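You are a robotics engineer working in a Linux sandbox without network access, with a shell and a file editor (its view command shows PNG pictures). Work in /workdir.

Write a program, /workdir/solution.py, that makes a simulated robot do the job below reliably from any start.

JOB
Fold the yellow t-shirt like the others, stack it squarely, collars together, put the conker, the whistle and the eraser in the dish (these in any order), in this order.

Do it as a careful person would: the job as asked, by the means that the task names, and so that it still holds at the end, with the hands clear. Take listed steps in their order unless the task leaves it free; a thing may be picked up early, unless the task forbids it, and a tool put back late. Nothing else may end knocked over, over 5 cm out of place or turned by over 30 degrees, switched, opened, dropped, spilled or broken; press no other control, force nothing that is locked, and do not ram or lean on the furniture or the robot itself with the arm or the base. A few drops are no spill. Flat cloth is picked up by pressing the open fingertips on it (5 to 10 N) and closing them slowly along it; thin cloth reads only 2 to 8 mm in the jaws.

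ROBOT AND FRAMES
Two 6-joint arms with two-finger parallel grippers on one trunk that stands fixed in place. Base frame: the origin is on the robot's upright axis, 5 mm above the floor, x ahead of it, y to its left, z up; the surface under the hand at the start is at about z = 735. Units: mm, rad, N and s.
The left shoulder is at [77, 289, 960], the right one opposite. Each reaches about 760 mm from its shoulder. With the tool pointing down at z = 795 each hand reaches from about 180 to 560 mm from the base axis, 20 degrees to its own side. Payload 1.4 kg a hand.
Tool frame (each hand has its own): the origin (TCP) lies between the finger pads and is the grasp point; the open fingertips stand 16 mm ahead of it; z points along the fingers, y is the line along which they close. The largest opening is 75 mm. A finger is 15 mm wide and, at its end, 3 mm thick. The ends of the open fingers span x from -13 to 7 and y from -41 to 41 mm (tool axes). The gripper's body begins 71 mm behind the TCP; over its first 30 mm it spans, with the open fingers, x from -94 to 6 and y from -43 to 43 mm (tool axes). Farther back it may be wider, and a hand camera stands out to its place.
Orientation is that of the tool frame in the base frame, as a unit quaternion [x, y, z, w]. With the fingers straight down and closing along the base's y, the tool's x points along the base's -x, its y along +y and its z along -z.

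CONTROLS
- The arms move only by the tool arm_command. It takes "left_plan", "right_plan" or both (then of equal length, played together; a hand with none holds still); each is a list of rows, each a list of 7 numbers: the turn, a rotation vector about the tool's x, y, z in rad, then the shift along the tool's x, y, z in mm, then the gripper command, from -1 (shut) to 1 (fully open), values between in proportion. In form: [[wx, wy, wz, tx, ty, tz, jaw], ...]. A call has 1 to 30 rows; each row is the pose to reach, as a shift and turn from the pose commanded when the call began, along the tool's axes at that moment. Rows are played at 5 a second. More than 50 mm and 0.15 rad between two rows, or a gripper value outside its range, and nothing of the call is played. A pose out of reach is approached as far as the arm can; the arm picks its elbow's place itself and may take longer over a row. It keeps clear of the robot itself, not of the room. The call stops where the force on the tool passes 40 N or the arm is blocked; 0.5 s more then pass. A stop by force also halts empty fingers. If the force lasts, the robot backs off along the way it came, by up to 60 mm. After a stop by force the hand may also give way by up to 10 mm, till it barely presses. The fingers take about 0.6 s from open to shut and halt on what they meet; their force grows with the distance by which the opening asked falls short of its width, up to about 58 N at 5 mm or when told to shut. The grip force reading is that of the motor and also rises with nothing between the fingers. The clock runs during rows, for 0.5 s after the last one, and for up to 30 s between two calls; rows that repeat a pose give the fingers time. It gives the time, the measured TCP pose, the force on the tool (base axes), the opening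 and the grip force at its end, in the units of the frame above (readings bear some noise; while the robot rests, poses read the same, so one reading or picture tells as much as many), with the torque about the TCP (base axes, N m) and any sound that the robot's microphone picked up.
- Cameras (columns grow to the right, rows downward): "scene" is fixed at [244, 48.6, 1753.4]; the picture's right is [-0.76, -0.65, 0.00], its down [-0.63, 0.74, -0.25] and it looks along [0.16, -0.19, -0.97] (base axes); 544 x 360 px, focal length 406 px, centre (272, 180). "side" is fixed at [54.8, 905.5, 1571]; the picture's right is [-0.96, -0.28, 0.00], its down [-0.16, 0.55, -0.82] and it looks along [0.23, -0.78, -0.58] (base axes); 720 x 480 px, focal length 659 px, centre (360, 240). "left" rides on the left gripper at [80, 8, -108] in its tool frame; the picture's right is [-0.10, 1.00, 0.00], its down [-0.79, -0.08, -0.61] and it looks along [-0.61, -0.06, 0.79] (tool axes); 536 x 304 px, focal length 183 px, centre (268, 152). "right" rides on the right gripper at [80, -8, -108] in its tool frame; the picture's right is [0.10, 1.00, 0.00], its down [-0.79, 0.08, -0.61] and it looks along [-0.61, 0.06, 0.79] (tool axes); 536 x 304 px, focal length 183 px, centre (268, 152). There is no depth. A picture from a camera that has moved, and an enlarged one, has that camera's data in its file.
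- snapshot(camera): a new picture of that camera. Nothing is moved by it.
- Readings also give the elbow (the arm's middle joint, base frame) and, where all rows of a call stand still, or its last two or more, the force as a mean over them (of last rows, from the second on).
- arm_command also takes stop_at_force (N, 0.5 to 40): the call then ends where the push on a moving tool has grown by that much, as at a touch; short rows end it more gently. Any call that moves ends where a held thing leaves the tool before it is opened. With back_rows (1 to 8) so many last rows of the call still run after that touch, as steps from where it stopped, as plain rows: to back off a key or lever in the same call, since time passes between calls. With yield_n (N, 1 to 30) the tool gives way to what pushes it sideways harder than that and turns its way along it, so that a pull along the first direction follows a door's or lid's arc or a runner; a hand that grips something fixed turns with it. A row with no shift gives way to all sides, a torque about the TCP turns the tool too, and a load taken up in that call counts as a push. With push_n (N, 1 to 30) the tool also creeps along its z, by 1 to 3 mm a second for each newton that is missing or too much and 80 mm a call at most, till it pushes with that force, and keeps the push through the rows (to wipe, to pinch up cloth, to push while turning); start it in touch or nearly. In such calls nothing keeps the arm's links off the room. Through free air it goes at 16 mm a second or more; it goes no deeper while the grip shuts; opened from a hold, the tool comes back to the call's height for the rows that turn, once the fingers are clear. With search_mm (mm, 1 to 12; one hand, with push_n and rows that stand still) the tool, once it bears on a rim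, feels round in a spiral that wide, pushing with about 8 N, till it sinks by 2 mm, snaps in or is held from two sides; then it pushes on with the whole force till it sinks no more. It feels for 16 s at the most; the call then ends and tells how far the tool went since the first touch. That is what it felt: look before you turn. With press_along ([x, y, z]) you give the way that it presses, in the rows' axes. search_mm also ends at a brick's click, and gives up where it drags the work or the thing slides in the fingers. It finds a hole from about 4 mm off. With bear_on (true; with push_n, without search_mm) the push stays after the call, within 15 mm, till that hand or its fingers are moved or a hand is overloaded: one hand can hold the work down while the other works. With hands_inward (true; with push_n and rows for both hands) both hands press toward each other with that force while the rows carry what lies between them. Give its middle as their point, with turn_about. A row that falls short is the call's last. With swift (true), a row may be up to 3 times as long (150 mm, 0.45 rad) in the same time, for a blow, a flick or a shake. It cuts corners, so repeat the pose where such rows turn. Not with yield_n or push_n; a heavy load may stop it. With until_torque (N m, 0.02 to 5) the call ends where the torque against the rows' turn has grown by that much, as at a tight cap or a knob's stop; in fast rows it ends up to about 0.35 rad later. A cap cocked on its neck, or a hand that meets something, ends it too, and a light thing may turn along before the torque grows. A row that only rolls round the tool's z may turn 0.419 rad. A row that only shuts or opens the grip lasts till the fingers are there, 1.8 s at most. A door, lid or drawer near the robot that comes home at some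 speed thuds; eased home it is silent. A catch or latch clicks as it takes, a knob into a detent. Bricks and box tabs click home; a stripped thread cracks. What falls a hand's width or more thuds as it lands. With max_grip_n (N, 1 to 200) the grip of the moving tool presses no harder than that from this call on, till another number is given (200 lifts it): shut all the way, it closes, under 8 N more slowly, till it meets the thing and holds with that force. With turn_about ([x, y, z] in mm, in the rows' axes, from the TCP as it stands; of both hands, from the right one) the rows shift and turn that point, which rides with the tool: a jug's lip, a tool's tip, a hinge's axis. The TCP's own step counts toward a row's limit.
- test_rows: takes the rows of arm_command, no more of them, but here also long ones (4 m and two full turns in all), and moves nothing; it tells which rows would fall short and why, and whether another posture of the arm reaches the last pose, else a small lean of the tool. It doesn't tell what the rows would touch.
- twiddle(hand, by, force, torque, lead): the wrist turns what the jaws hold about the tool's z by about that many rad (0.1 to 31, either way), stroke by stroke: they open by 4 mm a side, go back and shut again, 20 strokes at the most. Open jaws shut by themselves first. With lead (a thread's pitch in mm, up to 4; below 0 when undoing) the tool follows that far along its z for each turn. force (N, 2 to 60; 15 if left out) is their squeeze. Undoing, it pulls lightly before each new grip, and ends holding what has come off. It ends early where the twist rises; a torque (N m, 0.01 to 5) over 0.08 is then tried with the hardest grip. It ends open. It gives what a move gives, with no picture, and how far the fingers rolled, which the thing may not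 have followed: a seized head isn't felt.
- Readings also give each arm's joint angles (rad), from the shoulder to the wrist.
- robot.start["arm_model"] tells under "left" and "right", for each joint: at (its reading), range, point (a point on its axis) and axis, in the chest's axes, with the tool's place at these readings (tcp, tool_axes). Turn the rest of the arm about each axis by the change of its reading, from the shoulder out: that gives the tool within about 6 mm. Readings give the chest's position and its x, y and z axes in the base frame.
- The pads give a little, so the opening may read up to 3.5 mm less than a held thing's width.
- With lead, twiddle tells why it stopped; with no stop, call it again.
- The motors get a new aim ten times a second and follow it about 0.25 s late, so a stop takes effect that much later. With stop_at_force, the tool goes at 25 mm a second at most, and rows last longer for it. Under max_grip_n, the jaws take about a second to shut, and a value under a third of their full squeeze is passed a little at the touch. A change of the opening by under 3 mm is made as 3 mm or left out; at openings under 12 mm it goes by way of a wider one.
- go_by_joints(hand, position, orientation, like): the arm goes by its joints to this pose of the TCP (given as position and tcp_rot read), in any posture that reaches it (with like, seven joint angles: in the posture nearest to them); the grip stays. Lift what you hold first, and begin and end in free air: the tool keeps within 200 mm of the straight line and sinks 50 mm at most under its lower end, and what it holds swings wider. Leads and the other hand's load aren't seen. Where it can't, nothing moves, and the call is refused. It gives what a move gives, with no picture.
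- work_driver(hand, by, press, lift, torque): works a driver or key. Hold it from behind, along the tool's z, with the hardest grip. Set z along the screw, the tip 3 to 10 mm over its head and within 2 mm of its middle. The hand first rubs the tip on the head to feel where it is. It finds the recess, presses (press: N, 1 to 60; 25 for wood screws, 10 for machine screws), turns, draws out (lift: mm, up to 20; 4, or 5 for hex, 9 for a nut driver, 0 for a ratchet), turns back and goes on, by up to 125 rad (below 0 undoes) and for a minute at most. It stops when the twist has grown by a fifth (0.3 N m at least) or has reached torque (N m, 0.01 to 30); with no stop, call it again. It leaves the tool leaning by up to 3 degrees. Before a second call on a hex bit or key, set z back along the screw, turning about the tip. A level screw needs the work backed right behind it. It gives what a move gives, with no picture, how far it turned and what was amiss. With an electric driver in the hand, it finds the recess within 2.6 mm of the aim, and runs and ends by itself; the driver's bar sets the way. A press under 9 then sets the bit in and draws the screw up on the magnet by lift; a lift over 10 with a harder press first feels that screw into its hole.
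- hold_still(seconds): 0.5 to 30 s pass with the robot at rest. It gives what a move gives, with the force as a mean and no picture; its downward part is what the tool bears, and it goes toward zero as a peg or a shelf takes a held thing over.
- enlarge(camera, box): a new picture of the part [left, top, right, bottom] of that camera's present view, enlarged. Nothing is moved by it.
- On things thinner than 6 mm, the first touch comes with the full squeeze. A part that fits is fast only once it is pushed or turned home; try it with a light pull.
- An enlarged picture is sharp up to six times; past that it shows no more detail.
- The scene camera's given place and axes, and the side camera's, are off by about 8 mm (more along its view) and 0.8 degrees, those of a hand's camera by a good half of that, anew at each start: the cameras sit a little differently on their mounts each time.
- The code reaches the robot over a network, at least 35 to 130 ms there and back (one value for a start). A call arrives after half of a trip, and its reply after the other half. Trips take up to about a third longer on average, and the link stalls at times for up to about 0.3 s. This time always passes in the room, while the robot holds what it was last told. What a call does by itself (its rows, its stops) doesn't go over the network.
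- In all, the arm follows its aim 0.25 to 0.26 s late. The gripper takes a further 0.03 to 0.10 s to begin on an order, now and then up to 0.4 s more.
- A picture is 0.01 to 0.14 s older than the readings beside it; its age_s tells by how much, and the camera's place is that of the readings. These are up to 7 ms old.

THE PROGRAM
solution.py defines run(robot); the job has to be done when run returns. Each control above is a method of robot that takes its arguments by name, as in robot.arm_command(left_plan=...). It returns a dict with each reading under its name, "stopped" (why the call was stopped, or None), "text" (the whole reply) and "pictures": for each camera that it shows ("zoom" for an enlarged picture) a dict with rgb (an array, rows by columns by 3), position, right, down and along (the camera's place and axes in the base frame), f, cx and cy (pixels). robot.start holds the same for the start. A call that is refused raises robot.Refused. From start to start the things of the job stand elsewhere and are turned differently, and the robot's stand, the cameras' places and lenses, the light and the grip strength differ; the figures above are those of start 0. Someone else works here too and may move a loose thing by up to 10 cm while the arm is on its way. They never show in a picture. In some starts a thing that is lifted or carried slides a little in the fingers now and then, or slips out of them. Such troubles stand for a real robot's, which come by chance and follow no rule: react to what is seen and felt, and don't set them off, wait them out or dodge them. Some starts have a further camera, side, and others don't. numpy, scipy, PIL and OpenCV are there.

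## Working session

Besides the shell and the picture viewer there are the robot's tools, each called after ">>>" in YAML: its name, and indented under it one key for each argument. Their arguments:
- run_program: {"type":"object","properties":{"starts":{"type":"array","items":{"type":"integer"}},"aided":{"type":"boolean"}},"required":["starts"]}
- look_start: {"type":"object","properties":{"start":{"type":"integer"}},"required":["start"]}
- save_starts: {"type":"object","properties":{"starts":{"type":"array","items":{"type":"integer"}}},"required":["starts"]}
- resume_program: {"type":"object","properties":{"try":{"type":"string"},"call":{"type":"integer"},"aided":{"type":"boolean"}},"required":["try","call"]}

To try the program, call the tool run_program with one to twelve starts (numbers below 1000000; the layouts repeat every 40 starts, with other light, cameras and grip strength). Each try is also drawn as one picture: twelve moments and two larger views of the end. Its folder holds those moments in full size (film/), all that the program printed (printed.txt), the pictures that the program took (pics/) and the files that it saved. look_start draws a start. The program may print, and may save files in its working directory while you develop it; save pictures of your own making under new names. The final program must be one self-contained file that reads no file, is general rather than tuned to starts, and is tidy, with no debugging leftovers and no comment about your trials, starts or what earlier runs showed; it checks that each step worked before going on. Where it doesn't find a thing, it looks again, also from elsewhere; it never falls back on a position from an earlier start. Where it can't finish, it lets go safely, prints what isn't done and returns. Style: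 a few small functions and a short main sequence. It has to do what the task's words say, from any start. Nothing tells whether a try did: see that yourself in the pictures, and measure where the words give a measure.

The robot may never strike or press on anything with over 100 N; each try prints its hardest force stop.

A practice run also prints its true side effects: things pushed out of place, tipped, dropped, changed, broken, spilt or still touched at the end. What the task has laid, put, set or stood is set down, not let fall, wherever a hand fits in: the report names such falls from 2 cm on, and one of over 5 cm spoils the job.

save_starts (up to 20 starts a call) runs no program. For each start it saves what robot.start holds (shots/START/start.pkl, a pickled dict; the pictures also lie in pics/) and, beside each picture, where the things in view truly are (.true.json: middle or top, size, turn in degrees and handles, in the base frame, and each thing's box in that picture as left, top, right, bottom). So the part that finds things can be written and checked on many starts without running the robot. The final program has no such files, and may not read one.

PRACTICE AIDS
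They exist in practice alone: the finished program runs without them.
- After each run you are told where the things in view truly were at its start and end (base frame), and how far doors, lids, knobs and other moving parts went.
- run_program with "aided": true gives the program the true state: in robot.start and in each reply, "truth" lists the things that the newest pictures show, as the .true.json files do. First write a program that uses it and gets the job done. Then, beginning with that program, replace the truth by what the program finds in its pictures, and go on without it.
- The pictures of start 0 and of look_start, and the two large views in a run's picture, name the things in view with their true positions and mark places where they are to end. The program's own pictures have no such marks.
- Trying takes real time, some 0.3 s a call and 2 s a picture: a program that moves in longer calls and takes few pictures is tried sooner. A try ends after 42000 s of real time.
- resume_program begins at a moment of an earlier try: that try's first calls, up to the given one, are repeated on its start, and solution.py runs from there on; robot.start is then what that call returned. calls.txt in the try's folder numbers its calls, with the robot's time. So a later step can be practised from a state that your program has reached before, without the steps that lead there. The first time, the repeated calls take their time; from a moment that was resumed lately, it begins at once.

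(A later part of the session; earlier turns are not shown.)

```bash
cd /workdir; mkdir -p tools view; cat > tools/truth.py <<'E'
import json,glob,sys,numpy as np,pickle
def truth(s):
    T={}
    for f in sorted(glob.glob(f'/workdir/shots/{s}/pics/*.true.json')):
        for t in json.load(open(f))['things']: T.setdefault(t['name'],t)
    return T
def start(s): return pickle.load(open(f'/workdir/shots/{s}/start.pkl','rb'))
if __name__=='__main__':
  for s in map(int,sys.argv[1:]):
    T=truth(s); d=start(s)
    print('==',s,d['left_position'],d['right_position'],d['chest position'],{c:(list(map(float,p['position'])),p['f'],p['rgb'].shape) for c,p in d['pictures'].items() if c in('scene','side')})
    for n,t in T.items():
        print('  ',{k:v for k,v in t.items() if k not in('box','corners','tilt')})
E
python3 tools/truth.py $(seq 0 19) | sed 's/\.0\b//g' | cut -c1-260
```

```text
== 0 [320.1, 107.7, 947.9] [296.9, -143.6, 1007.6] [-0, -0.1, 960] {'scene': ([244, 48.6, 1753.4], 406.2, (360, 544, 3)), 'side': ([54.8, 905.5, 1571], 659.4, (480, 720, 3))}
   {'name': 'yellow t-shirt', 'centre': [524, 205, 737], 'top_z': 743, 'own_corners': [[325, 410, 737], [266, 82, 737], [592, -64, 738], [681, 433, 738]], 'lies_open': 1, 'neck': [723, 169, 737]}
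   {'name': 'conker', 'centre': [267, -93, 747], 'size': [33, 33, 24], 'yaw': 78, 'foot_top_z': [735, 759]}
   {'name': 'finds dish', 'top': [281, -281, 739], 'size': [119, 99], 'yaw': -96}
   {'name': 'whistle', 'centre': [352, -82, 744], 'size': [45, 21, 18], 'yaw': 168, 'foot_top_z': [735, 753]}
   {'name': 'eraser', 'centre': [427, -71, 743], 'size': [45, 22, 16], 'yaw': -39, 'foot_top_z': [735, 751]}
   {'name': 'dish', 'centre': [281, -281, 749], 'size': [125, 105, 28], 'yaw': -96, 'foot_top_z': [735, 763]}
   {'name': 'folded green t-shirt', 'centre': [486, -241, 787], 'size': [189, 229, 21], 'yaw': -100, 'foot_top_z': [777, 797]}
   {'name': 'folded white t-shirt', 'centre': [488, -251, 766], 'size': [189, 229, 21], 'yaw': -99, 'foot_top_z': [753, 778]}
   {'name': 'folded blue t-shirt', 'centre': [494, -248, 745], 'size': [189, 229, 21], 'yaw': -102, 'foot_top_z': [733, 757]}
== 1 [309.2, 135.7, 981.1] [359, -163.1, 946.5] [0.1, -0, 959.7] {'scene': ([288.2, 222.3, 1726.4], 410.1, (360, 544, 3)), 'side': ([998.8, -512, 1426.4], 487.2, (480, 720, 3))}
   {'name': 'yellow t-shirt', 'centre': [618, 228, 736], 'top_z': 741, 'own_corners': [[405, 417, 735], [371, 86, 736], [707, -35, 737], [758, 468, 737]], 'lies_open': 1, 'neck': [820, 207, 735]}
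   {'name': 'conker', 'centre': [363, -63, 746], 'size': [33, 33, 24], 'yaw': 159, 'foot_top_z': [734, 758]}
   {'name': 'finds dish', 'top': [397, -254, 738], 'size': [119, 99], 'yaw': -97}
   {'name': 'whistle', 'centre': [442, -121, 743], 'size': [45, 21, 18], 'yaw': -68, 'foot_top_z': [734, 752]}
   {'name': 'eraser', 'centre': [435, -34, 742], 'size': [45, 22, 16], 'yaw': -79, 'foot_top_z': [734, 750]}
   {'name': 'dish', 'centre': [397, -254, 748], 'size': [125, 105, 28], 'yaw': -97, 'foot_top_z': [734, 762]}
   {'name': 'folded green t-shirt', 'centre': [633, -180, 786], 'size': [189, 229, 21], 'yaw': -91, 'foot_top_z': [775, 796]}
   {'name': 'folded white t-shirt', 'centre': [639, -186, 764], 'size': [189, 229, 21], 'yaw': -90, 'foot_top_z': [752, 777]}
   {'name': 'folded blue t-shirt', 'centre': [642, -182, 744], 'size': [189, 229, 21], 'yaw': -93, 'foot_top_z': [731, 756]}
== 2 [309.2, 121.4, 987.3] [269.4, -458.3, 986.6] [-0.1, 0, 960.1] {'scene': ([217.4, -7.4, 1751.5], 387.9, (360, 544, 3)), 'side': ([321.8, -580, 1628.7], 526.3, (480, 720, 3))}
   {'name': 'yellow t-shirt', 'centre': [587, 276, 749], 'top_z': 756, 'own_corners': [[360, 449, 749], [350, 117, 749], [693, 21, 750], [709, 525, 750]], 'lies_open': 1, 'neck': [789, 270, 749]}
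   {'name': 'conker', 'centre': [434, -116, 759], 'size': [33, 33, 24], 'yaw': -83, 'foot_top_z': [747, 771]}
   {'name': 'finds dish', 'top': [423, -271, 751], 'size': [119, 99], 'yaw': -88}
   {'name': 'whistle', 'centre': [368, -9, 756], 'size': [45, 21, 18], 'yaw': -33, 'foot_top_z': [747, 765]}
   {'name': 'eraser', 'centre': [437, -16, 755], 'size': [45, 22, 16], 'yaw': 12, 'foot_top_z': [747, 763]}
   {'name': 'dish', 'centre': [423, -271, 761], 'size': [125, 105, 28], 'yaw': -88, 'foot_top_z': [747, 775]}
== 3 [342.6, 202, 957.4] [311.8, -117.3, 957.8] [-0, -0, 960.1] {'scene': ([300.8, 261, 1696.9], 469.8, (360, 544, 3)), 'side': ([84, 963.8, 1485.4], 659.4, (480, 720, 3))}
   {'name': 'yellow t-shirt', 'centre': [546, 248, 747], 'top_z': 752, 'own_corners': [[324, 427, 746], [305, 95, 747], [647, -10, 747], [675, 494, 747]], 'lies_open': 1, 'neck': [749, 237, 746]}
   {'name': 'conker', 'centre': [379, -108, 756], 'size': [33, 33, 24], 'yaw': 124, 'foot_top_z': [744, 768]}
   {'name': 'finds dish', 'top': [390, -218, 748], 'size': [119, 99], 'yaw': -94}
   {'name': 'whistle', 'centre': [331, -36, 753], 'size': [45, 21, 18], 'yaw': -136, 'foot_top_z': [744, 763]}
   {'name': 'eraser', 'centre': [412, -39, 752], 'size': [45, 22, 16], 'yaw': 18, 'foot_top_z': [744, 760]}
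   {'name': 'dish', 'centre': [390, -218, 758], 'size': [125, 105, 28], 'yaw': -94, 'foot_top_z': [744, 772]}
   {'name': 'folded green t-shirt', 'centre': [595, -153, 796], 'size': [189, 229, 21], 'yaw': -86, 'foot_top_z': [786, 807]}
   {'name': 'folded white t-shirt', 'centre': [601, -156, 775], 'size': [189, 229, 21], 'yaw': -85, 'foot_top_z': [763, 788]}
   {'name': 'folded blue t-shirt', 'centre': [606, -152, 754], 'size': [189, 229, 21], 'yaw': -87, 'foot_top_z': [742, 767]}
== 4 [317.4, 236.7, 974.6] [273.3, -30.7, 953] [-0.1, -0, 960] {'scene': ([880.2, 66.4, 2055.9], 484.1, (360, 544, 3)), 'side': ([25.3, 727.5, 1357], 659.4, (480, 720, 3))}
   {'name': 'yellow t-shirt', 'centre': [546, 333, 743], 'top_z': 748, 'own_corners': [[325, 514, 742], [304, 182, 743], [645, 74, 744], [677, 578, 744]], 'lies_open': 1, 'neck': [748, 320, 742]}
   {'name': 'conker', 'centre': [417, 73, 753], 'size': [33, 33, 24], 'yaw': -129, 'foot_top_z': [741, 765]}
   {'name': 'finds dish', 'top': [341, -154, 745], 'size': [119, 99], 'yaw': -88}
   {'name': 'whistle', 'centre': [371, -31, 750], 'size': [45, 21, 18], 'yaw': -123, 'foot_top_z': [741, 759]}
   {'name': 'eraser', 'centre': [297, -43, 749], 'size': [45, 22, 16], 'yaw': -108, 'foot_top_z': [741, 757]}
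   {'name': 'dish', 'centre': [341, -154, 755], 'size': [125, 105, 28], 'yaw': -88, 'foot_top_z': [741, 769]}
   {'name': 'folded green t-shirt', 'centre': [574, -101, 793], 'size': [189, 229, 21], 'yaw': -92, 'foot_top_z': [782, 803]}
   {'name': 'folded white t-shirt', 'centre': [577, -109, 771], 'size': [189, 229, 21], 'yaw': -91, 'foot_top_z': [759, 784]}
   {'name': 'folded blue t-shirt', 'centre': [583, -105, 751], 'size': [189, 229, 21], 'yaw': -94, 'foot_top_z': [738, 763]}
== 5 [309.7, 125.5, 955] [255.1, -470.7, 1002.8] [0.2, -0.1, 960] {'scene': ([328.1, -175, 1761.4], 297, (360, 544, 3)), 'side': ([425.1, -855, 1353.2], 578.5, (480, 720, 3))}
   {'name': 'yellow t-shirt', 'centre': [576, 228, 745], 'top_z': 750, 'own_corners': [[353, 407, 744], [336, 74, 745], [677, -30, 746], [703, 474, 746]], 'lies_open': 1, 'neck': [778, 218, 744]}
   {'name': 'conker', 'centre': [433, -119, 755], 'size': [33, 33, 24], 'yaw': -101, 'foot_top_z': [743, 767]}
   {'name': 'finds dish', 'top': [390, -280, 747], 'size': [119, 99], 'yaw': -103}
   {'name': 'whistle', 'centre': [353, -150, 752], 'size': [45, 21, 18], 'yaw': 149, 'foot_top_z': [743, 761]}
   {'name': 'eraser', 'centre': [390, -10, 751], 'size': [45, 22, 16], 'yaw': 122, 'foot_top_z': [743, 759]}
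   {'name': 'dish', 'centre': [390, -280, 757], 'size': [125, 105, 28], 'yaw': -103, 'foot_top_z': [743, 771]}
== 6 [300.1, 400.5, 1001] [274.4, 19.1, 949.7] [-0.2, 0.1, 960.1] {'scene': ([138.5, -12.2, 2110.9], 494.5, (360, 544, 3)), 'side': ([213.2, -920.4, 1504.2], 659.4, (480, 720, 3))}
   {'name': 'yellow t-shirt', 'centre': [518, 432, 738], 'top_z': 744, 'own_corners': [[278, 587, 738], [295, 254, 739], [645, 186, 739], [620, 690, 739]], 'lies_open': 1, 'neck': [720, 443, 738]}
   {'name': 'conker', 'centre': [421, 157, 748], 'size': [33, 33, 24], 'yaw': -109, 'foot_top_z': [736, 760]}
   {'name': 'finds dish', 'top': [386, -63, 740], 'size': [119, 99], 'yaw': -81}
   {'name': 'whistle', 'centre': [494, 158, 745], 'size': [45, 21, 18], 'yaw': 3, 'foot_top_z': [736, 754]}
   {'name': 'eraser', 'centre': [293, 208, 744], 'size': [45, 22, 16], 'yaw': -80, 'foot_top_z': [736, 752]}
   {'name': 'dish', 'centre': [386, -63, 750], 'size': [125, 105, 28], 'yaw': -81, 'foot_top_z': [736, 764]}
   {'name': 'folded green t-shirt', 'centre': [595, -19, 788], 'size': [189, 229, 21], 'yaw': -85, 'foot_top_z': [778, 798]}
   {'name': 'folded white t-shirt', 'centre': [599, -26, 767], 'size': [189, 229, 21], 'yaw': -84, 'foot_top_z': [755, 779]}
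   {'name': 'folded blue t-shirt', 'centre': [604, -21, 746], 'size': [189, 229, 21], 'yaw': -86, 'foot_top_z': [734, 759]}
== 7 [324.2, 77.8, 949.3] [347.7, -188.5, 947.9] [0, 0, 960] {'scene': ([161.8, -221.8, 2096.2], 467.1, (360, 544, 3)), 'side': ([256.8, -798.9, 1382.6], 553, (480, 720, 3))}
   {'name': 'yellow t-shirt', 'centre': [592, 191, 737], 'top_z': 743, 'own_corners': [[381, 383, 737], [342, 53, 737], [676, -73, 738], [735, 428, 738]], 'lies_open': 1, 'neck': [793, 167, 737]}
   {'name': 'conker', 'centre': [335, -158, 747], 'size': [33, 33, 24], 'yaw': 176, 'foot_top_z': [735, 759]}
   {'name': 'finds dish', 'top': [379, -309, 739], 'size': [119, 99], 'yaw': -93}
   {'name': 'whistle', 'centre': [349, -57, 744], 'size': [45, 21, 18], 'yaw': -10, 'foot_top_z': [735, 753]}
   {'name': 'eraser', 'centre': [424, -48, 743], 'size': [45, 22, 16], 'yaw': -29, 'foot_top_z': [735, 751]}
   {'name': 'dish', 'centre': [379, -309, 749], 'size': [125, 105, 28], 'yaw': -93, 'foot_top_z': [735, 763]}
   {'name': 'folded green t-shirt', 'centre': [582, -209, 787], 'size': [189, 229, 21], 'yaw': -91, 'foot_top_z': [777, 797]}
   {'name': 'folded white t-shirt', 'centre': [588, -214, 766], 'size': [189, 229, 21], 'yaw': -90, 'foot_top_z': [753, 778]}
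   {'name': 'folded blue t-shirt', 'centre': [592, -210, 745], 'size': [189, 229, 21], 'yaw': -92, 'foot_top_z': [733, 757]}
== 8 [274.2, 190.6, 1017] [282.4, -431, 960] [-0.2, 0.1, 959.9] {'scene': ([324.4, -164.6, 1761.9], 299.5, (360, 544, 3)), 'side': ([840.7, 232.7, 1606.1], 462.7, (480, 720, 3))}
   {'name': 'yellow t-shirt', 'centre': [506, 297, 751], 'top_z': 756, 'own_corners': [[271, 458, 750], [278, 126, 751], [626, 47, 751], [616, 551, 751]], 'lies_open': 1, 'neck': [709, 301, 750]}
   {'name': 'conker', 'centre': [394, -104, 760], 'size': [33, 33, 24], 'yaw': -7, 'foot_top_z': [748, 772]}
   {'name': 'finds dish', 'top': [362, -211, 752], 'size': [119, 99], 'yaw': -80}
   {'name': 'whistle', 'centre': [317, 35, 757], 'size': [45, 21, 18], 'yaw': 61, 'foot_top_z': [748, 766]}
   {'name': 'eraser', 'centre': [389, 41, 756], 'size': [45, 22, 16], 'yaw': 10, 'foot_top_z': [748, 764]}
   {'name': 'dish', 'centre': [362, -211, 762], 'size': [125, 105, 28], 'yaw': -80, 'foot_top_z': [748, 776]}
== 9 [302.2, 149, 1005.4] [362, -156.5, 947] [0.1, -0.1, 960] {'scene': ([100.5, 212.7, 1709.2], 464.2, (360, 544, 3)), 'side': ([1, 942.8, 1576.8], 659.4, (480, 720, 3))}
   {'name': 'yellow t-shirt', 'centre': [470, 291, 736], 'top_z': 742, 'own_corners': [[252, 475, 735], [226, 143, 736], [564, 31, 736], [604, 534, 736]], 'lies_open': 1, 'neck': [672, 275, 735]}
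   {'name': 'conker', 'centre': [294, -64, 745], 'size': [33, 33, 24], 'yaw': 30, 'foot_top_z': [733, 757]}
   {'name': 'finds dish', 'top': [290, -250, 737], 'size': [119, 99], 'yaw': 77}
   {'name': 'whistle', 'centre': [286, -1, 742], 'size': [45, 21, 18], 'yaw': 174, 'foot_top_z': [733, 751]}
   {'name': 'eraser', 'centre': [355, 2, 741], 'size': [45, 22, 16], 'yaw': -32, 'foot_top_z': [733, 749]}
   {'name': 'folded green t-shirt', 'centre': [509, -185, 785], 'size': [189, 229, 21], 'yaw': -91, 'foot_top_z': [775, 796]}
   {'name': 'dish', 'centre': [290, -250, 747], 'size': [125, 105, 28], 'yaw': 77, 'foot_top_z': [733, 761]}
   {'name': 'folded white t-shirt', 'centre': [514, -192, 764], 'size': [189, 229, 21], 'yaw': -90, 'foot_top_z': [752, 777]}
   {'name': 'folded blue t-shirt', 'centre': [518, -188, 743], 'size': [189, 229, 21], 'yaw': -92, 'foot_top_z': [731, 756]}
== 10 [367.1, 144.2, 943.3] [355.7, -236.5, 943.5] [-0.2, -0.1, 960] {'scene': ([109.5, 213, 2035], 494.5, (360, 544, 3)), 'side': ([-311.1, 655.4, 2127.3], 659.4, (480, 720, 3))}
   {'name': 'yellow t-shirt', 'centre': [576, 249, 733], 'top_z': 739, 'own_corners': [[356, 430, 733], [334, 98, 733], [674, -10, 734], [707, 493, 734]], 'lies_open': 1, 'neck': [778, 236, 733]}
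   {'name': 'conker', 'centre': [404, -177, 743], 'size': [33, 33, 24], 'yaw': -95, 'foot_top_z': [731, 755]}
   {'name': 'finds dish', 'top': [411, -279, 735], 'size': [119, 99], 'yaw': -85}
   {'name': 'whistle', 'centre': [463, -173, 740], 'size': [45, 21, 18], 'yaw': -173, 'foot_top_z': [731, 749]}
   {'name': 'eraser', 'centre': [400, -95, 739], 'size': [45, 22, 16], 'yaw': -64, 'foot_top_z': [731, 747]}
   {'name': 'dish', 'centre': [411, -279, 745], 'size': [125, 105, 28], 'yaw': -85, 'foot_top_z': [731, 759]}
   {'name': 'folded green t-shirt', 'centre': [632, -210, 783], 'size': [189, 229, 21], 'yaw': -83, 'foot_top_z': [772, 793]}
   {'name': 'folded white t-shirt', 'centre': [639, -211, 762], 'size': [189, 229, 21], 'yaw': -82, 'foot_top_z': [749, 774]}
   {'name': 'folded blue t-shirt', 'centre': [644, -206, 741], 'size': [189, 229, 21], 'yaw': -85, 'foot_top_z': [728, 753]}
== 11 [389.2, 273.6, 948.2] [271.8, -64.3, 1006.8] [-0.1, -0.1, 959.9] {'scene': ([656.5, 105, 1749.3], 365.4, (360, 544, 3)), 'side': ([318.3, -482.3, 1641.7], 602.7, (480, 720, 3))}
   {'name': 'yellow t-shirt', 'centre': [494, 306, 738], 'top_z': 743, 'own_corners': [[255, 461, 737], [271, 128, 738], [621, 59, 739], [597, 564, 739]], 'lies_open': 1, 'neck': [697, 316, 737]}
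   {'name': 'conker', 'centre': [271, -15, 748], 'size': [33, 33, 24], 'yaw': 19, 'foot_top_z': [736, 760]}
   {'name': 'finds dish', 'top': [335, -154, 740], 'size': [119, 99], 'yaw': -178}
   {'name': 'whistle', 'centre': [467, 4, 745], 'size': [45, 21, 18], 'yaw': -75, 'foot_top_z': [736, 754]}
   {'name': 'eraser', 'centre': [339, 48, 744], 'size': [45, 22, 16], 'yaw': -11, 'foot_top_z': [736, 752]}
   {'name': 'dish', 'centre': [335, -154, 750], 'size': [125, 105, 28], 'yaw': -178, 'foot_top_z': [736, 764]}
   {'name': 'folded green t-shirt', 'centre': [557, -155, 788], 'size': [189, 229, 21], 'yaw': -82, 'foot_top_z': [777, 798]}
   {'name': 'folded white t-shirt', 'centre': [564, -159, 766], 'size': [189, 229, 21], 'yaw': -81, 'foot_top_z': [754, 779]}
   {'name': 'folded blue t-shirt', 'centre': [567, -154, 746], 'size': [189, 229, 21], 'yaw': -83, 'foot_top_z': [733, 758]}
== 12 [352.6, 186.1, 952.6] [352.7, -176.2, 952.4] [-0.1, 0.2, 960] {'scene': ([410.4, 204.4, 1742.4], 436.7, (360, 544, 3)), 'side': ([-5, -955.5, 1661.9], 659.4, (480, 720, 3))}
   {'name': 'yellow t-shirt', 'centre': [483, 201, 742], 'top_z': 747, 'own_corners': [[271, 393, 741], [234, 62, 742], [569, -62, 743], [625, 439, 743]], 'lies_open': 1, 'neck': [684, 179, 741]}
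   {'name': 'conker', 'centre': [401, -21, 752], 'size': [33, 33, 24], 'yaw': 74, 'foot_top_z': [740, 764]}
   {'name': 'finds dish', 'top': [280, -260, 744], 'size': [119, 99], 'yaw': -102}
   {'name': 'whistle', 'centre': [245, -112, 749], 'size': [45, 21, 18], 'yaw': -158, 'foot_top_z': [740, 758]}
   {'name': 'eraser', 'centre': [286, -17, 748], 'size': [45, 22, 16], 'yaw': 10, 'foot_top_z': [740, 756]}
   {'name': 'folded green t-shirt', 'centre': [493, -196, 792], 'size': [189, 229, 21], 'yaw': -83, 'foot_top_z': [781, 802]}
   {'name': 'folded white t-shirt', 'centre': [500, -197, 770], 'size': [189, 229, 21], 'yaw': -82, 'foot_top_z': [758, 783]}
   {'name': 'dish', 'centre': [280, -260, 754], 'size': [125, 105, 28], 'yaw': -102, 'foot_top_z': [740, 768]}
   {'name': 'folded blue t-shirt', 'centre': [505, -190, 750], 'size': [189, 229, 21], 'yaw': -85, 'foot_top_z': [737, 762]}
   {'name': 'folding card', 'centre': [769, -175, 872], 'size': [420, 193, 265], 'yaw': -90, 'foot_top_z': [740, 1005]}
== 13 [256, 90.9, 1011.7] [315.4, -113.2, 949.8] [-0.1, -0.2, 960] {'scene': ([225, 84.4, 2085.1], 486.8, (360, 544, 3)), 'side': ([738.2, 690.9, 1818.1], 659.4, (480, 720, 3))}
   {'name': 'yellow t-shirt', 'centre': [549, 273, 738], 'top_z': 745, 'own_corners': [[334, 461, 738], [303, 130, 738], [639, 11, 738], [687, 513, 739]], 'lies_open': 1, 'neck': [751, 254, 737]}
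   {'name': 'conker', 'centre': [364, -81, 748], 'size': [33, 33, 24], 'yaw': -176, 'foot_top_z': [736, 760]}
   {'name': 'finds dish', 'top': [359, -269, 740], 'size': [119, 99], 'yaw': -95}
   {'name': 'whistle', 'centre': [432, -43, 745], 'size': [45, 21, 18], 'yaw': 1, 'foot_top_z': [736, 754]}
   {'name': 'eraser', 'centre': [344, -14, 744], 'size': [45, 22, 16], 'yaw': -15, 'foot_top_z': [736, 752]}
   {'name': 'dish', 'centre': [359, -269, 750], 'size': [125, 105, 28], 'yaw': -95, 'foot_top_z': [736, 764]}
   {'name': 'folded green t-shirt', 'centre': [567, -204, 788], 'size': [189, 229, 21], 'yaw': -92, 'foot_top_z': [777, 798]}
   {'name': 'folded white t-shirt', 'centre': [573, -211, 767], 'size': [189, 229, 21], 'yaw': -91, 'foot_top_z': [754, 779]}
   {'name': 'folded blue t-shirt', 'centre': [576, -207, 746], 'size': [189, 229, 21], 'yaw': -94, 'foot_top_z': [733, 758]}
== 14 [326.9, 80.8, 945.3] [336, -207.8, 944.8] [-0.2, -0, 960.1] {'scene': ([35.1, 264.6, 2004.8], 494.5, (360, 544, 3)), 'side': ([25.4, -746.5, 1334.9], 592.7, (480, 720, 3))}
   {'name': 'yellow t-shirt', 'centre': [479, 170, 735], 'top_z': 742, 'own_corners': [[278, 372, 734], [223, 44, 735], [551, -97, 735], [633, 401, 735]], 'lies_open': 1, 'neck': [679, 137, 734]}
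   {'name': 'conker', 'centre': [304, -75, 744], 'size': [33, 33, 24], 'yaw': -6, 'foot_top_z': [732, 756]}
   {'name': 'finds dish', 'top': [268, -314, 736], 'size': [119, 99], 'yaw': -96}
   {'name': 'whistle', 'centre': [381, -30, 741], 'size': [45, 21, 18], 'yaw': -143, 'foot_top_z': [732, 750]}
   {'name': 'eraser', 'centre': [390, -100, 740], 'size': [45, 22, 16], 'yaw': -112, 'foot_top_z': [732, 748]}
   {'name': 'folded green t-shirt', 'centre': [471, -276, 784], 'size': [189, 229, 21], 'yaw': -90, 'foot_top_z': [774, 795]}
   {'name': 'folded white t-shirt', 'centre': [478, -278, 763], 'size': [189, 229, 21], 'yaw': -89, 'foot_top_z': [751, 776]}
   {'name': 'dish', 'centre': [268, -314, 746], 'size': [125, 105, 28], 'yaw': -96, 'foot_top_z': [732, 760]}
   {'name': 'folded blue t-shirt', 'centre': [483, -274, 742], 'size': [189, 229, 21], 'yaw': -91, 'foot_top_z': [730, 755]}
   {'name': 'folding card', 'centre': [742, -218, 865], 'size': [420, 193, 265], 'yaw': -97, 'foot_top_z': [732, 998]}
== 15 [320.3, 234.6, 954.4] [269.5, -37.1, 954.7] [0, 0.1, 959.9] {'scene': ([336, 151.7, 1782.9], 346, (360, 544, 3)), 'side': ([981.7, 56.2, 1585], 511.6, (480, 720, 3))}
   {'name': 'yellow t-shirt', 'centre': [551, 352, 744], 'top_z': 750, 'own_corners': [[341, 545, 743], [301, 215, 744], [634, 88, 744], [695, 589, 745]], 'lies_open': 1, 'neck': [752, 328, 743]}
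   {'name': 'conker', 'centre': [408, 101, 754], 'size': [33, 33, 24], 'yaw': -139, 'foot_top_z': [742, 766]}
   {'name': 'finds dish', 'top': [352, -157, 746], 'size': [119, 99], 'yaw': -74}
   {'name': 'whistle', 'centre': [413, 29, 751], 'size': [45, 21, 18], 'yaw': 35, 'foot_top_z': [742, 760]}
   {'name': 'eraser', 'centre': [336, 129, 750], 'size': [45, 22, 16], 'yaw': 33, 'foot_top_z': [742, 758]}
   {'name': 'dish', 'centre': [352, -157, 756], 'size': [125, 105, 28], 'yaw': -74, 'foot_top_z': [742, 770]}
   {'name': 'folded green t-shirt', 'centre': [580, -106, 794], 'size': [189, 229, 21], 'yaw': -94, 'foot_top_z': [783, 804]}
   {'name': 'folded white t-shirt', 'centre': [586, -111, 772], 'size': [189, 229, 21], 'yaw': -93, 'foot_top_z': [760, 785]}
   {'name': 'folded blue t-shirt', 'centre': [590, -107, 752], 'size': [189, 229, 21], 'yaw': -96, 'foot_top_z': [739, 764]}
== 16 [313.6, 110.2, 960.8] [353, -175.4, 960] [0.1, 0.1, 960.2] {'scene': ([305.8, -14.5, 1781.8], 288.7, (360, 544, 3)), 'side': ([715.3, 470.1, 1538.3], 529.1, (480, 720, 3))}
   {'name': 'yellow t-shirt', 'centre': [536, 227, 750], 'top_z': 757, 'own_corners': [[341, 435, 750], [276, 108, 750], [599, -43, 750], [697, 452, 751]], 'lies_open': 1, 'neck': [735, 187, 749]}
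   {'name': 'conker', 'centre': [316, -184, 760], 'size': [33, 33, 24], 'yaw': 138, 'foot_top_z': [748, 772]}
   {'name': 'finds dish', 'top': [324, -292, 752], 'size': [119, 99], 'yaw': -96}
   {'name': 'whistle', 'centre': [429, 4, 757], 'size': [45, 21, 18], 'yaw': 15, 'foot_top_z': [748, 766]}
   {'name': 'eraser', 'centre': [329, -12, 756], 'size': [45, 22, 16], 'yaw': -58, 'foot_top_z': [748, 764]}
   {'name': 'dish', 'centre': [324, -292, 762], 'size': [125, 105, 28], 'yaw': -96, 'foot_top_z': [748, 776]}
   {'name': 'folded green t-shirt', 'centre': [557, -189, 800], 'size': [189, 229, 21], 'yaw': -105, 'foot_top_z': [789, 810]}
   {'name': 'folded white t-shirt', 'centre': [558, -202, 779], 'size': [189, 229, 21], 'yaw': -104, 'foot_top_z': [766, 791]}
   {'name': 'folded blue t-shirt', 'centre': [565, -199, 758], 'size': [189, 229, 21], 'yaw': -106, 'foot_top_z': [745, 770]}
== 17 [375.6, 188.6, 961.5] [304.7, -134.1, 989.7] [-0.2, -0.1, 959.8] {'scene': ([794.6, -255.8, 2055.2], 494.5, (360, 544, 3)), 'side': ([149.1, -1081.4, 1511.5], 659.4, (480, 720, 3))}
   {'name': 'yellow t-shirt', 'centre': [576, 220, 751], 'top_z': 756, 'own_corners': [[371, 419, 750], [322, 89, 751], [652, -46, 751], [726, 453, 751]], 'lies_open': 1, 'neck': [776, 190, 750]}
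   {'name': 'conker', 'centre': [322, -169, 760], 'size': [33, 33, 24], 'yaw': 15, 'foot_top_z': [748, 772]}
   {'name': 'finds dish', 'top': [341, -282, 752], 'size': [119, 99], 'yaw': -97}
   {'name': 'whistle', 'centre': [320, 13, 757], 'size': [45, 21, 18], 'yaw': -132, 'foot_top_z': [748, 766]}
   {'name': 'eraser', 'centre': [469, 20, 756], 'size': [45, 22, 16], 'yaw': -77, 'foot_top_z': [748, 764]}
   {'name': 'dish', 'centre': [341, -282, 762], 'size': [125, 105, 28], 'yaw': -97, 'foot_top_z': [748, 776]}
   {'name': 'folded green t-shirt', 'centre': [560, -211, 800], 'size': [189, 229, 21], 'yaw': -89, 'foot_top_z': [790, 811]}
   {'name': 'folded white t-shirt', 'centre': [567, -214, 779], 'size': [189, 229, 21], 'yaw': -88, 'foot_top_z': [767, 792]}
   {'name': 'folded blue t-shirt', 'centre': [572, -210, 758], 'size': [189, 229, 21], 'yaw': -91, 'foot_top_z': [746, 771]}
== 18 [359.9, 166.9, 949.1] [319.5, -109.3, 949.1] [-0, 0, 959.8] {'scene': ([877, 160.3, 1606.7], 358.5, (360, 544, 3)), 'side': ([-171.6, 580.1, 1783.9], 659.4, (480, 720, 3))}
   {'name': 'yellow t-shirt', 'centre': [524, 272, 739], 'top_z': 744, 'own_corners': [[286, 429, 738], [300, 96, 739], [650, 25, 739], [628, 530, 739]], 'lies_open': 1, 'neck': [727, 281, 738]}
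   {'name': 'conker', 'centre': [390, -120, 748], 'size': [33, 33, 24], 'yaw': 136, 'foot_top_z': [736, 760]}
   {'name': 'finds dish', 'top': [383, -268, 740], 'size': [119, 99], 'yaw': -84}
   {'name': 'whistle', 'centre': [391, -43, 745], 'size': [45, 21, 18], 'yaw': -149, 'foot_top_z': [736, 754]}
   {'name': 'eraser', 'centre': [310, -64, 744], 'size': [45, 22, 16], 'yaw': -75, 'foot_top_z': [736, 752]}
   {'name': 'dish', 'centre': [383, -268, 750], 'size': [125, 105, 28], 'yaw': -84, 'foot_top_z': [736, 764]}
   {'name': 'folded green t-shirt', 'centre': [578, -185, 788], 'size': [189, 229, 21], 'yaw': -83, 'foot_top_z': [778, 799]}
   {'name': 'folded white t-shirt', 'centre': [585, -190, 767], 'size': [189, 229, 21], 'yaw': -82, 'foot_top_z': [755, 779]}
   {'name': 'folded blue t-shirt', 'centre': [588, -186, 746], 'size': [189, 229, 21], 'yaw': -85, 'foot_top_z': [734, 759]}
== 19 [293.1, 268.3, 954.3] [270, -7.1, 955.1] [-0.1, 0.1, 960] {'scene': ([222.1, -571.1, 1887.9], 494.5, (360, 544, 3)), 'side': ([1028.6, 444.2, 1904.6], 659.4, (480, 720, 3))}
   {'name': 'yellow t-shirt', 'centre': [485, 421, 745], 'top_z': 751, 'own_corners': [[239, 567, 744], [269, 235, 745], [621, 180, 745], [577, 683, 745]], 'lies_open': 1, 'neck': [687, 439, 744]}
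   {'name': 'conker', 'centre': [344, -21, 755], 'size': [33, 33, 24], 'yaw': -56, 'foot_top_z': [743, 767]}
   {'name': 'finds dish', 'top': [390, -130, 747], 'size': [119, 99], 'yaw': -81}
   {'name': 'whistle', 'centre': [446, 136, 752], 'size': [45, 21, 18], 'yaw': -85, 'foot_top_z': [743, 761]}
   {'name': 'eraser', 'centre': [344, 141, 751], 'size': [45, 22, 16], 'yaw': 152, 'foot_top_z': [743, 759]}
   {'name': 'dish', 'centre': [390, -130, 757], 'size': [125, 105, 28], 'yaw': -81, 'foot_top_z': [743, 771]}
   {'name': 'folded green t-shirt', 'centre': [595, -10, 795], 'size': [189, 229, 21], 'yaw': -79, 'foot_top_z': [784, 805]}
   {'name': 'folded white t-shirt', 'centre': [602, -12, 773], 'size': [189, 229, 21], 'yaw': -78, 'foot_top_z': [761, 786]}
   {'name': 'folded blue t-shirt', 'centre': [607, -7, 753], 'size': [189, 229, 21], 'yaw': -81, 'foot_top_z': [740, 765]}
```

```bash
cd /workdir; cat > tools/mont.py <<'E'
import sys,cv2,numpy as np
def mont(ims,cols,w=None,labels=None):
    if w is None: w=ims[0].shape[1]
    ims=[cv2.resize(i,(w,int(i.shape[0]*w/i.shape[1])),interpolation=cv2.INTER_AREA if w<i.shape[1] else cv2.INTER_CUBIC) for i in ims]
    h=max(i.shape[0] for i in ims)
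    rows=(len(ims)+cols-1)//cols
    M=np.zeros((rows*h,cols*w,3),np.uint8)
    for k,i in enumerate(ims):
        r,c=divmod(k,cols); M[r*h:r*h+i.shape[0],c*w:c*w+w]=i
        if labels:
            cv2.putText(M,str(labels[k]),(c*w+4,r*h+16),0,0.5,(0,0,0),3); cv2.putText(M,str(labels[k]),(c*w+4,r*h+16),0,0.5,(255,255,255),1)
    return M
if __name__=='__main__':
    out,cols,w=sys.argv[1],int(sys.argv[2]),int(sys.argv[3])
    fs=sys.argv[4:]
    cv2.imwrite(out,mont([cv2.imread(f) for f in fs],cols,w,['/'.join(f.replace('/pics','').split('/')[-2:])[:-4] for f in fs]))
E
python3 tools/mont.py view/a.png 4 480 $(for i in $(seq 0 19); do echo shots/$i/pics/000_scene.png; done)
```

```text
(no output)
```

View /workdir/view/a.png

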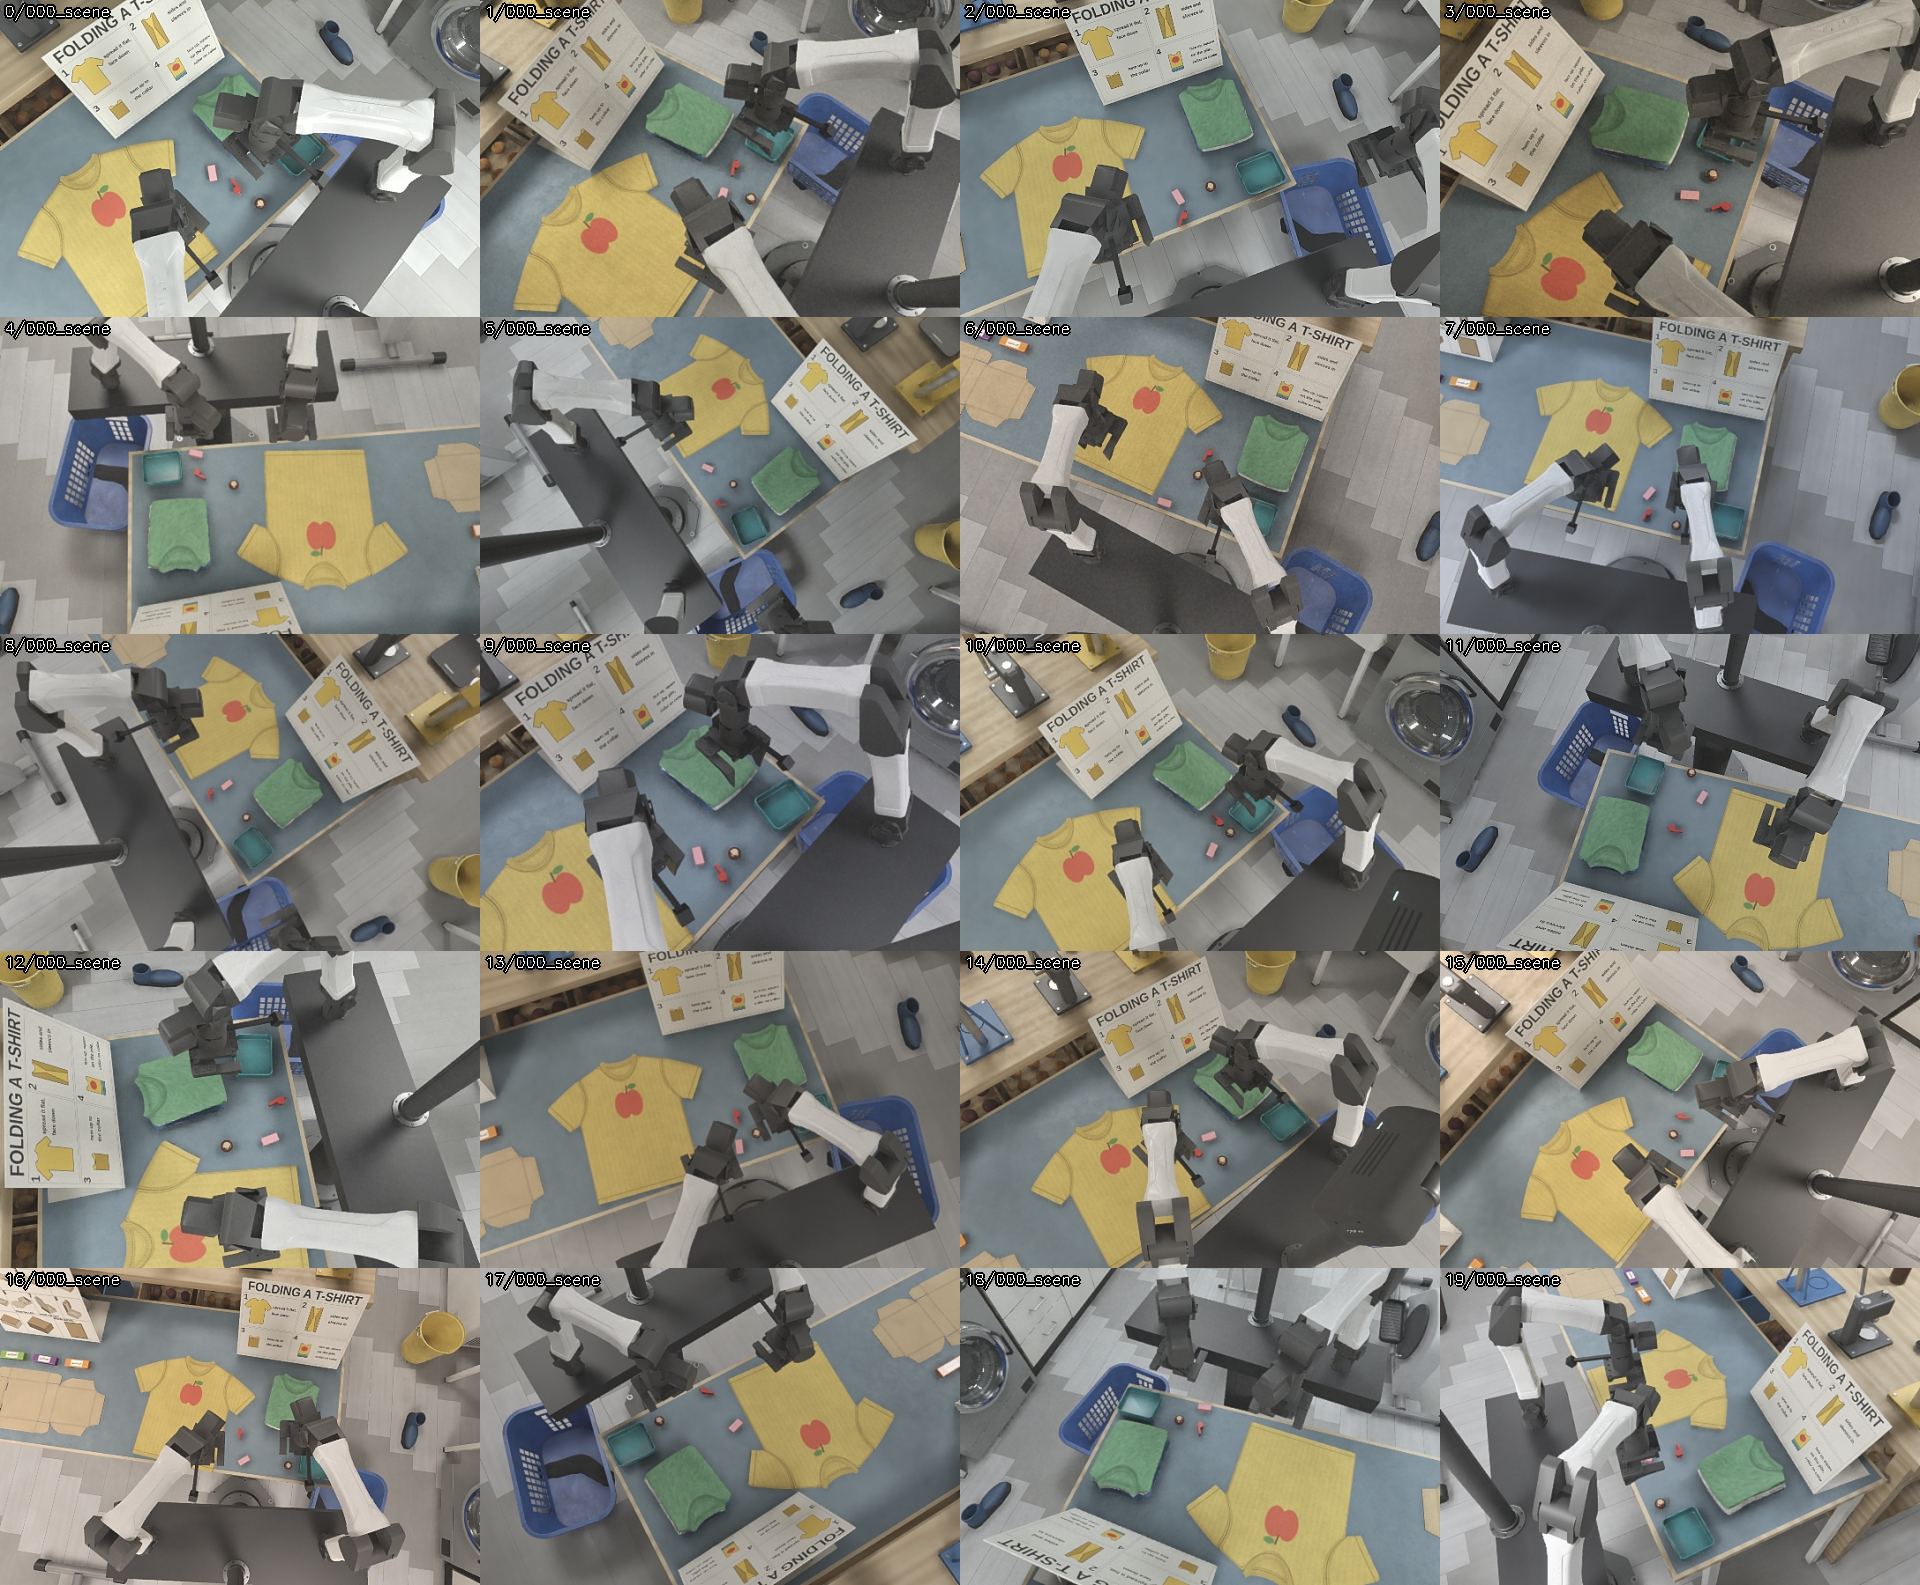

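```bash
cd /workdir; cat > solution.py <<'E'
def run(robot):
    for box in ([110,0,310,125],[230,80,330,180],[10,120,230,270],[70,120,170,200]):
        r=robot.enlarge(camera="scene",box=box)
        print(r["text"], {c:{k:(v.shape if k=='rgb' else v) for k,v in p.items()} for c,p in r["pictures"].items()})
    r=robot.snapshot(camera="side")
    print(r.keys(), r["text"])
    r=robot.arm_command(left_plan=[[0,0,0,0,0,-10,1]])
    print(r.keys(), r["text"], r["pictures"].keys())
    r=robot.test_rows(left_plan=[[0,0,0,-500,0,100,1]])
    print(r)
    print([a for a in dir(robot) if not a.startswith('_')])
E
```

```text
(no output)
```

>>> run_program:
  starts: [2]
  aided: true

```text
start 2: the program ran to its end; ended at 1 s after 7 calls; force stops 0; side effects: none; picture: runs/002_start2/film.png
truly, at the start (base frame, mm): yellow t-shirt middle [587.0, 276.0, 749.0], its own corners (two of the hem, then the upper outer ends) [[360.0, 449.0, 749.0], [350.0, 117.0, 749.0], [693.0, 21.0, 750.0], [709.0, 525.0, 750.0]], the middle of its top edge [789.0, 270.0, 749.0], 100% lying open; conker middle [434.0, -116.0, 759.0], turned -83.0 degrees; finds dish top [423.0, -271.0, 751.0], turned -88.0 degrees; whistle middle [368.0, -9.0, 756.0], turned -33.0 degrees; eraser middle [437.0, -16.0, 755.0], turned 12.0 degrees; dish middle [423.0, -271.0, 761.0], turned -88.0 degrees
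truly, at the end (base frame, mm): yellow t-shirt middle [587.0, 276.0, 749.0], its own corners (two of the hem, then the upper outer ends) [[360.0, 449.0, 749.0], [350.0, 117.0, 749.0], [693.0, 21.0, 750.0], [709.0, 525.0, 750.0]], the middle of its top edge [789.0, 270.0, 749.0], 100% lying open; conker middle [434.0, -116.0, 759.0], turned -83.0 degrees; finds dish top [423.0, -271.0, 751.0], turned -88.0 degrees; whistle middle [368.0, -9.0, 756.0], turned -33.0 degrees; eraser middle [437.0, -16.0, 755.0], turned 12.0 degrees; dish middle [423.0, -271.0, 761.0], turned -88.0 degrees
ment', 'left_finger_gap', 'left_grasp_force', 'left_joint angles', 'left_elbow', 'right_position', 'right_tcp_rot', 'right_ft_force', 'right_moment', 'right_finger_gap', 'right_grasp_force', 'right_joint angles', 'right_elbow', "left joints allow a turn about the tool's z of", 'chest position', 'chest axes', 'truth', 'pictures']) clock: 1.2
left_position: [309.6, 121.6, 995.0]
left_tcp_rot: [0.002, 1.0, -0.011, 0.001]
left_ft_force: [-1.8, 0.8, -2.3]
left_moment: [-0.05, -0.06, 0.02]
left_finger_gap: 75.0
left_grasp_force: 0.0
left_joint angles: [0.538, 0.265, 0.0, 1.464, 1.4, 1.553, 0.534]
left_elbow: [137.0, 254.1, 1214.9]
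right_position: [269.4, -458.2, 986.6]
right_tcp_rot: [0.003, 1.0, -0.002, 0.001]
right_ft_force: [0.0, 0.9, 0.0]
right_moment: [0.02, -0.02, -0.02]
right_finger_gap: 75.0
right_grasp_force: 0.1
right_joint angles: [-0.557, 0.098, 0.0, 1.696, 1.344, 1.574, -0.552]
right_elbow: [99.0, -324.1, 1223.0]
left joints allow a turn about the tool's z of: [2.793, -1.571]
chest position: [-0.1, 0.0, 960.1]
chest axes: [[1.0, 0.0, 0.0], [0.0, 1.0, 0.0], [0.0, 0.0, 1.0]] dict_keys([])
{'stopped': None, 'text': 'left hand would fall short: row 1 (row 1: joint 4 at its end (1 is at the shoulder); short by 395.0 mm and 0.0 rad; no clear posture reaches the last pose from here)', 'left hand would fall short': 'row 1 (row 1: joint 4 at its end (1 is at the shoulder); short by 395.0 mm and 0.0 rad; no clear posture reaches the last pose from here)', 'truth': [{'name': 'yellow t-shirt', 'centre': [587.0, 276.0, 749.0], 'corners': [[350.0, 117.0, 749.0], [693.0, 21.0, 750.0], [709.0, 525.0, 750.0], [360.0, 449.0, 749.0]], 'top_z': 756.0, 'own_corners': [[360.0, 449.0, 749.0], [350.0, 117.0, 749.0], [693.0, 21.0, 750.0], [709.0, 525.0, 750.0]], 'lies_open': 1.0, 'neck': [789.0, 270.0, 749.0]}, {'name': 'conker', 'centre': [434.0, -116.0, 759.0], 'size': [33.0, 33.0, 24.0], 'yaw': -83.0, 'tilt': 0, 'foot_top_z': [747.0, 771.0]}, {'name': 'finds dish', 'top': [423.0, -271.0, 751.0], 'size': [119.0, 99.0], 'yaw': -88.0}, {'name': 'whistle', 'centre': [368.0, -9.0, 756.0], 'size': [45.0, 21.0, 18.0], 'yaw': -33.0, 'tilt': 0, 'foot_top_z': [747.0, 765.0]}, {'name': 'eraser', 'centre': [437.0, -16.0, 755.0], 'size': [45.0, 22.0, 16.0], 'yaw': 12.0, 'tilt': 0, 'foot_top_z': [747.0, 763.0]}, {'name': 'dish', 'centre': [423.0, -271.0, 761.0], 'size': [125.0, 105.0, 28.0], 'yaw': -88.0, 'tilt': 0, 'foot_top_z':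 [747.0, 775.0]}], 'pictures': {}}
['Refused', 'start']
```

```bash
cd /workdir; ls -R runs/002_start2; cat runs/002_start2/calls.txt; head -c 2500 runs/002_start2/printed.txt; python3 tools/mont.py view/a.png 2 900 runs/002_start2/pics/*zoom*.png
```

```text
runs/002_start2:
calls.txt
film
film.png
pics
printed.txt
solution.py

runs/002_start2/film:
00_0s.png
01_0s.png
02_0s.png
03_0s.png
04_0s.png
05_0s.png
06_1s.png
07_1s.png
08_1s.png
09_1s.png
10_1s.png
11_1s.png

runs/002_start2/pics:
000_left.json
000_left.png
000_right.json
000_right.png
000_scene.json
000_scene.png
000_side.json
000_side.png
001_zoom.json
001_zoom.png
002_zoom.json
002_zoom.png
003_zoom.json
003_zoom.png
004_zoom.json
004_zoom.png
005_side.json
005_side.png
1 0.1 s enlarge
2 0.2 s enlarge
3 0.3 s enlarge
4 0.4 s enlarge
5 0.4 s snapshot
6 1.2 s arm_command
7 1.3 s test_rows
2.72 times; it has an f, cx and cy of its own {'zoom': {'position': array([ 217.4,   -7.4, 1751.5]), 'right': array([-0.3354, -0.9421,  0.    ]), 'down': array([-0.8916,  0.3175, -0.3229]), 'along': array([ 0.3042, -0.1083, -0.9464]), 'f': 1055.0, 'cx': 440.6, 'cy': 489.6, 'age_s': 0.1, 'rgb': (360, 544, 3)}}
3.60 times; it has an f, cx and cy of its own {'zoom': {'position': array([ 217.4,   -7.4, 1751.5]), 'right': array([-0.3354, -0.9421,  0.    ]), 'down': array([-0.8916,  0.3175, -0.3229]), 'along': array([ 0.3042, -0.1083, -0.9464]), 'f': 1396.3, 'cx': 243.2, 'cy': 360.0, 'age_s': 0.114, 'rgb': (360, 544, 3)}}
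2.40 times; it has an f, cx and cy of its own {'zoom': {'position': array([ 217.4,   -7.4, 1751.5]), 'right': array([-0.3354, -0.9421,  0.    ]), 'down': array([-0.8916,  0.3175, -0.3229]), 'along': array([ 0.3042, -0.1083, -0.9464]), 'f': 930.9, 'cx': 636.8, 'cy': 144.0, 'age_s': 0.09, 'rgb': (360, 544, 3)}}
4.50 times; it has an f, cx and cy of its own {'zoom': {'position': array([ 217.4,   -7.4, 1751.5]), 'right': array([-0.3354, -0.9421,  0.    ]), 'down': array([-0.8916,  0.3175, -0.3229]), 'along': array([ 0.3042, -0.1083, -0.9464]), 'f': 1745.4, 'cx': 956.0, 'cy': 270.0, 'age_s': 0.104, 'rgb': (360, 544, 3)}}
dict_keys(['stopped', 'text', 'taken', 'truth', 'pictures']) taken
dict_keys(['stopped', 'text', 'clock', 'left_position', 'left_tcp_rot', 'left_ft_force', 'left_moment', 'left_finger_gap', 'left_grasp_force', 'left_joint angles', 'left_elbow', 'right_position', 'right_tcp_rot', 'right_ft_force', 'right_moment', 'right_finger_gap', 'right_grasp_force', 'right_joint angles', 'right_elbow', "left joints allow a turn about the tool's z of", 'chest position', 'chest axes', 'truth', 'pictures']) clock: 1.2
left_position: [309.6, 121.6, 995.0]
left_tcp_rot: [0.002, 1.0, -0.011, 0.001]
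left_ft_force: [-1.8, 0.8, -2.3]
left_moment: [-0.05, -0.06, 0.02]
left_finger_gap: 75.0
left_grasp_force: 0.0
left_joint angles: [0.538, 0.265, 0.0, 1.464, 1.4, 1.553, 0.534]
left_elbow: [137.0, 254.1, 1214.9]
right_position: [269.4, -458.2, 986.6]
right_tcp_rot: [0.003, 1.0, -0.002, 0.001]
right_ft_force: [0.0, 0.9, 0.0]
right_moment: [0.02, -0.02, -0.02]
right_finger_gap: 75.0
right_grasp_force: 0.1
right_joint angles: [-0.557, 0.098, 0.0, 1.696, 1.344, 1.574, -0.552]
right_elbow: [99.0, -324.1, 1223.0]
left joints allow a turn about the tool's z of: [2.793, -1.571]
chest position: [-0.1, 0.0, 960.1]
chest axes: [[1.0, 0.0, 0.0], [0.0, 1.0, 0.0], [0.0, 0.
```

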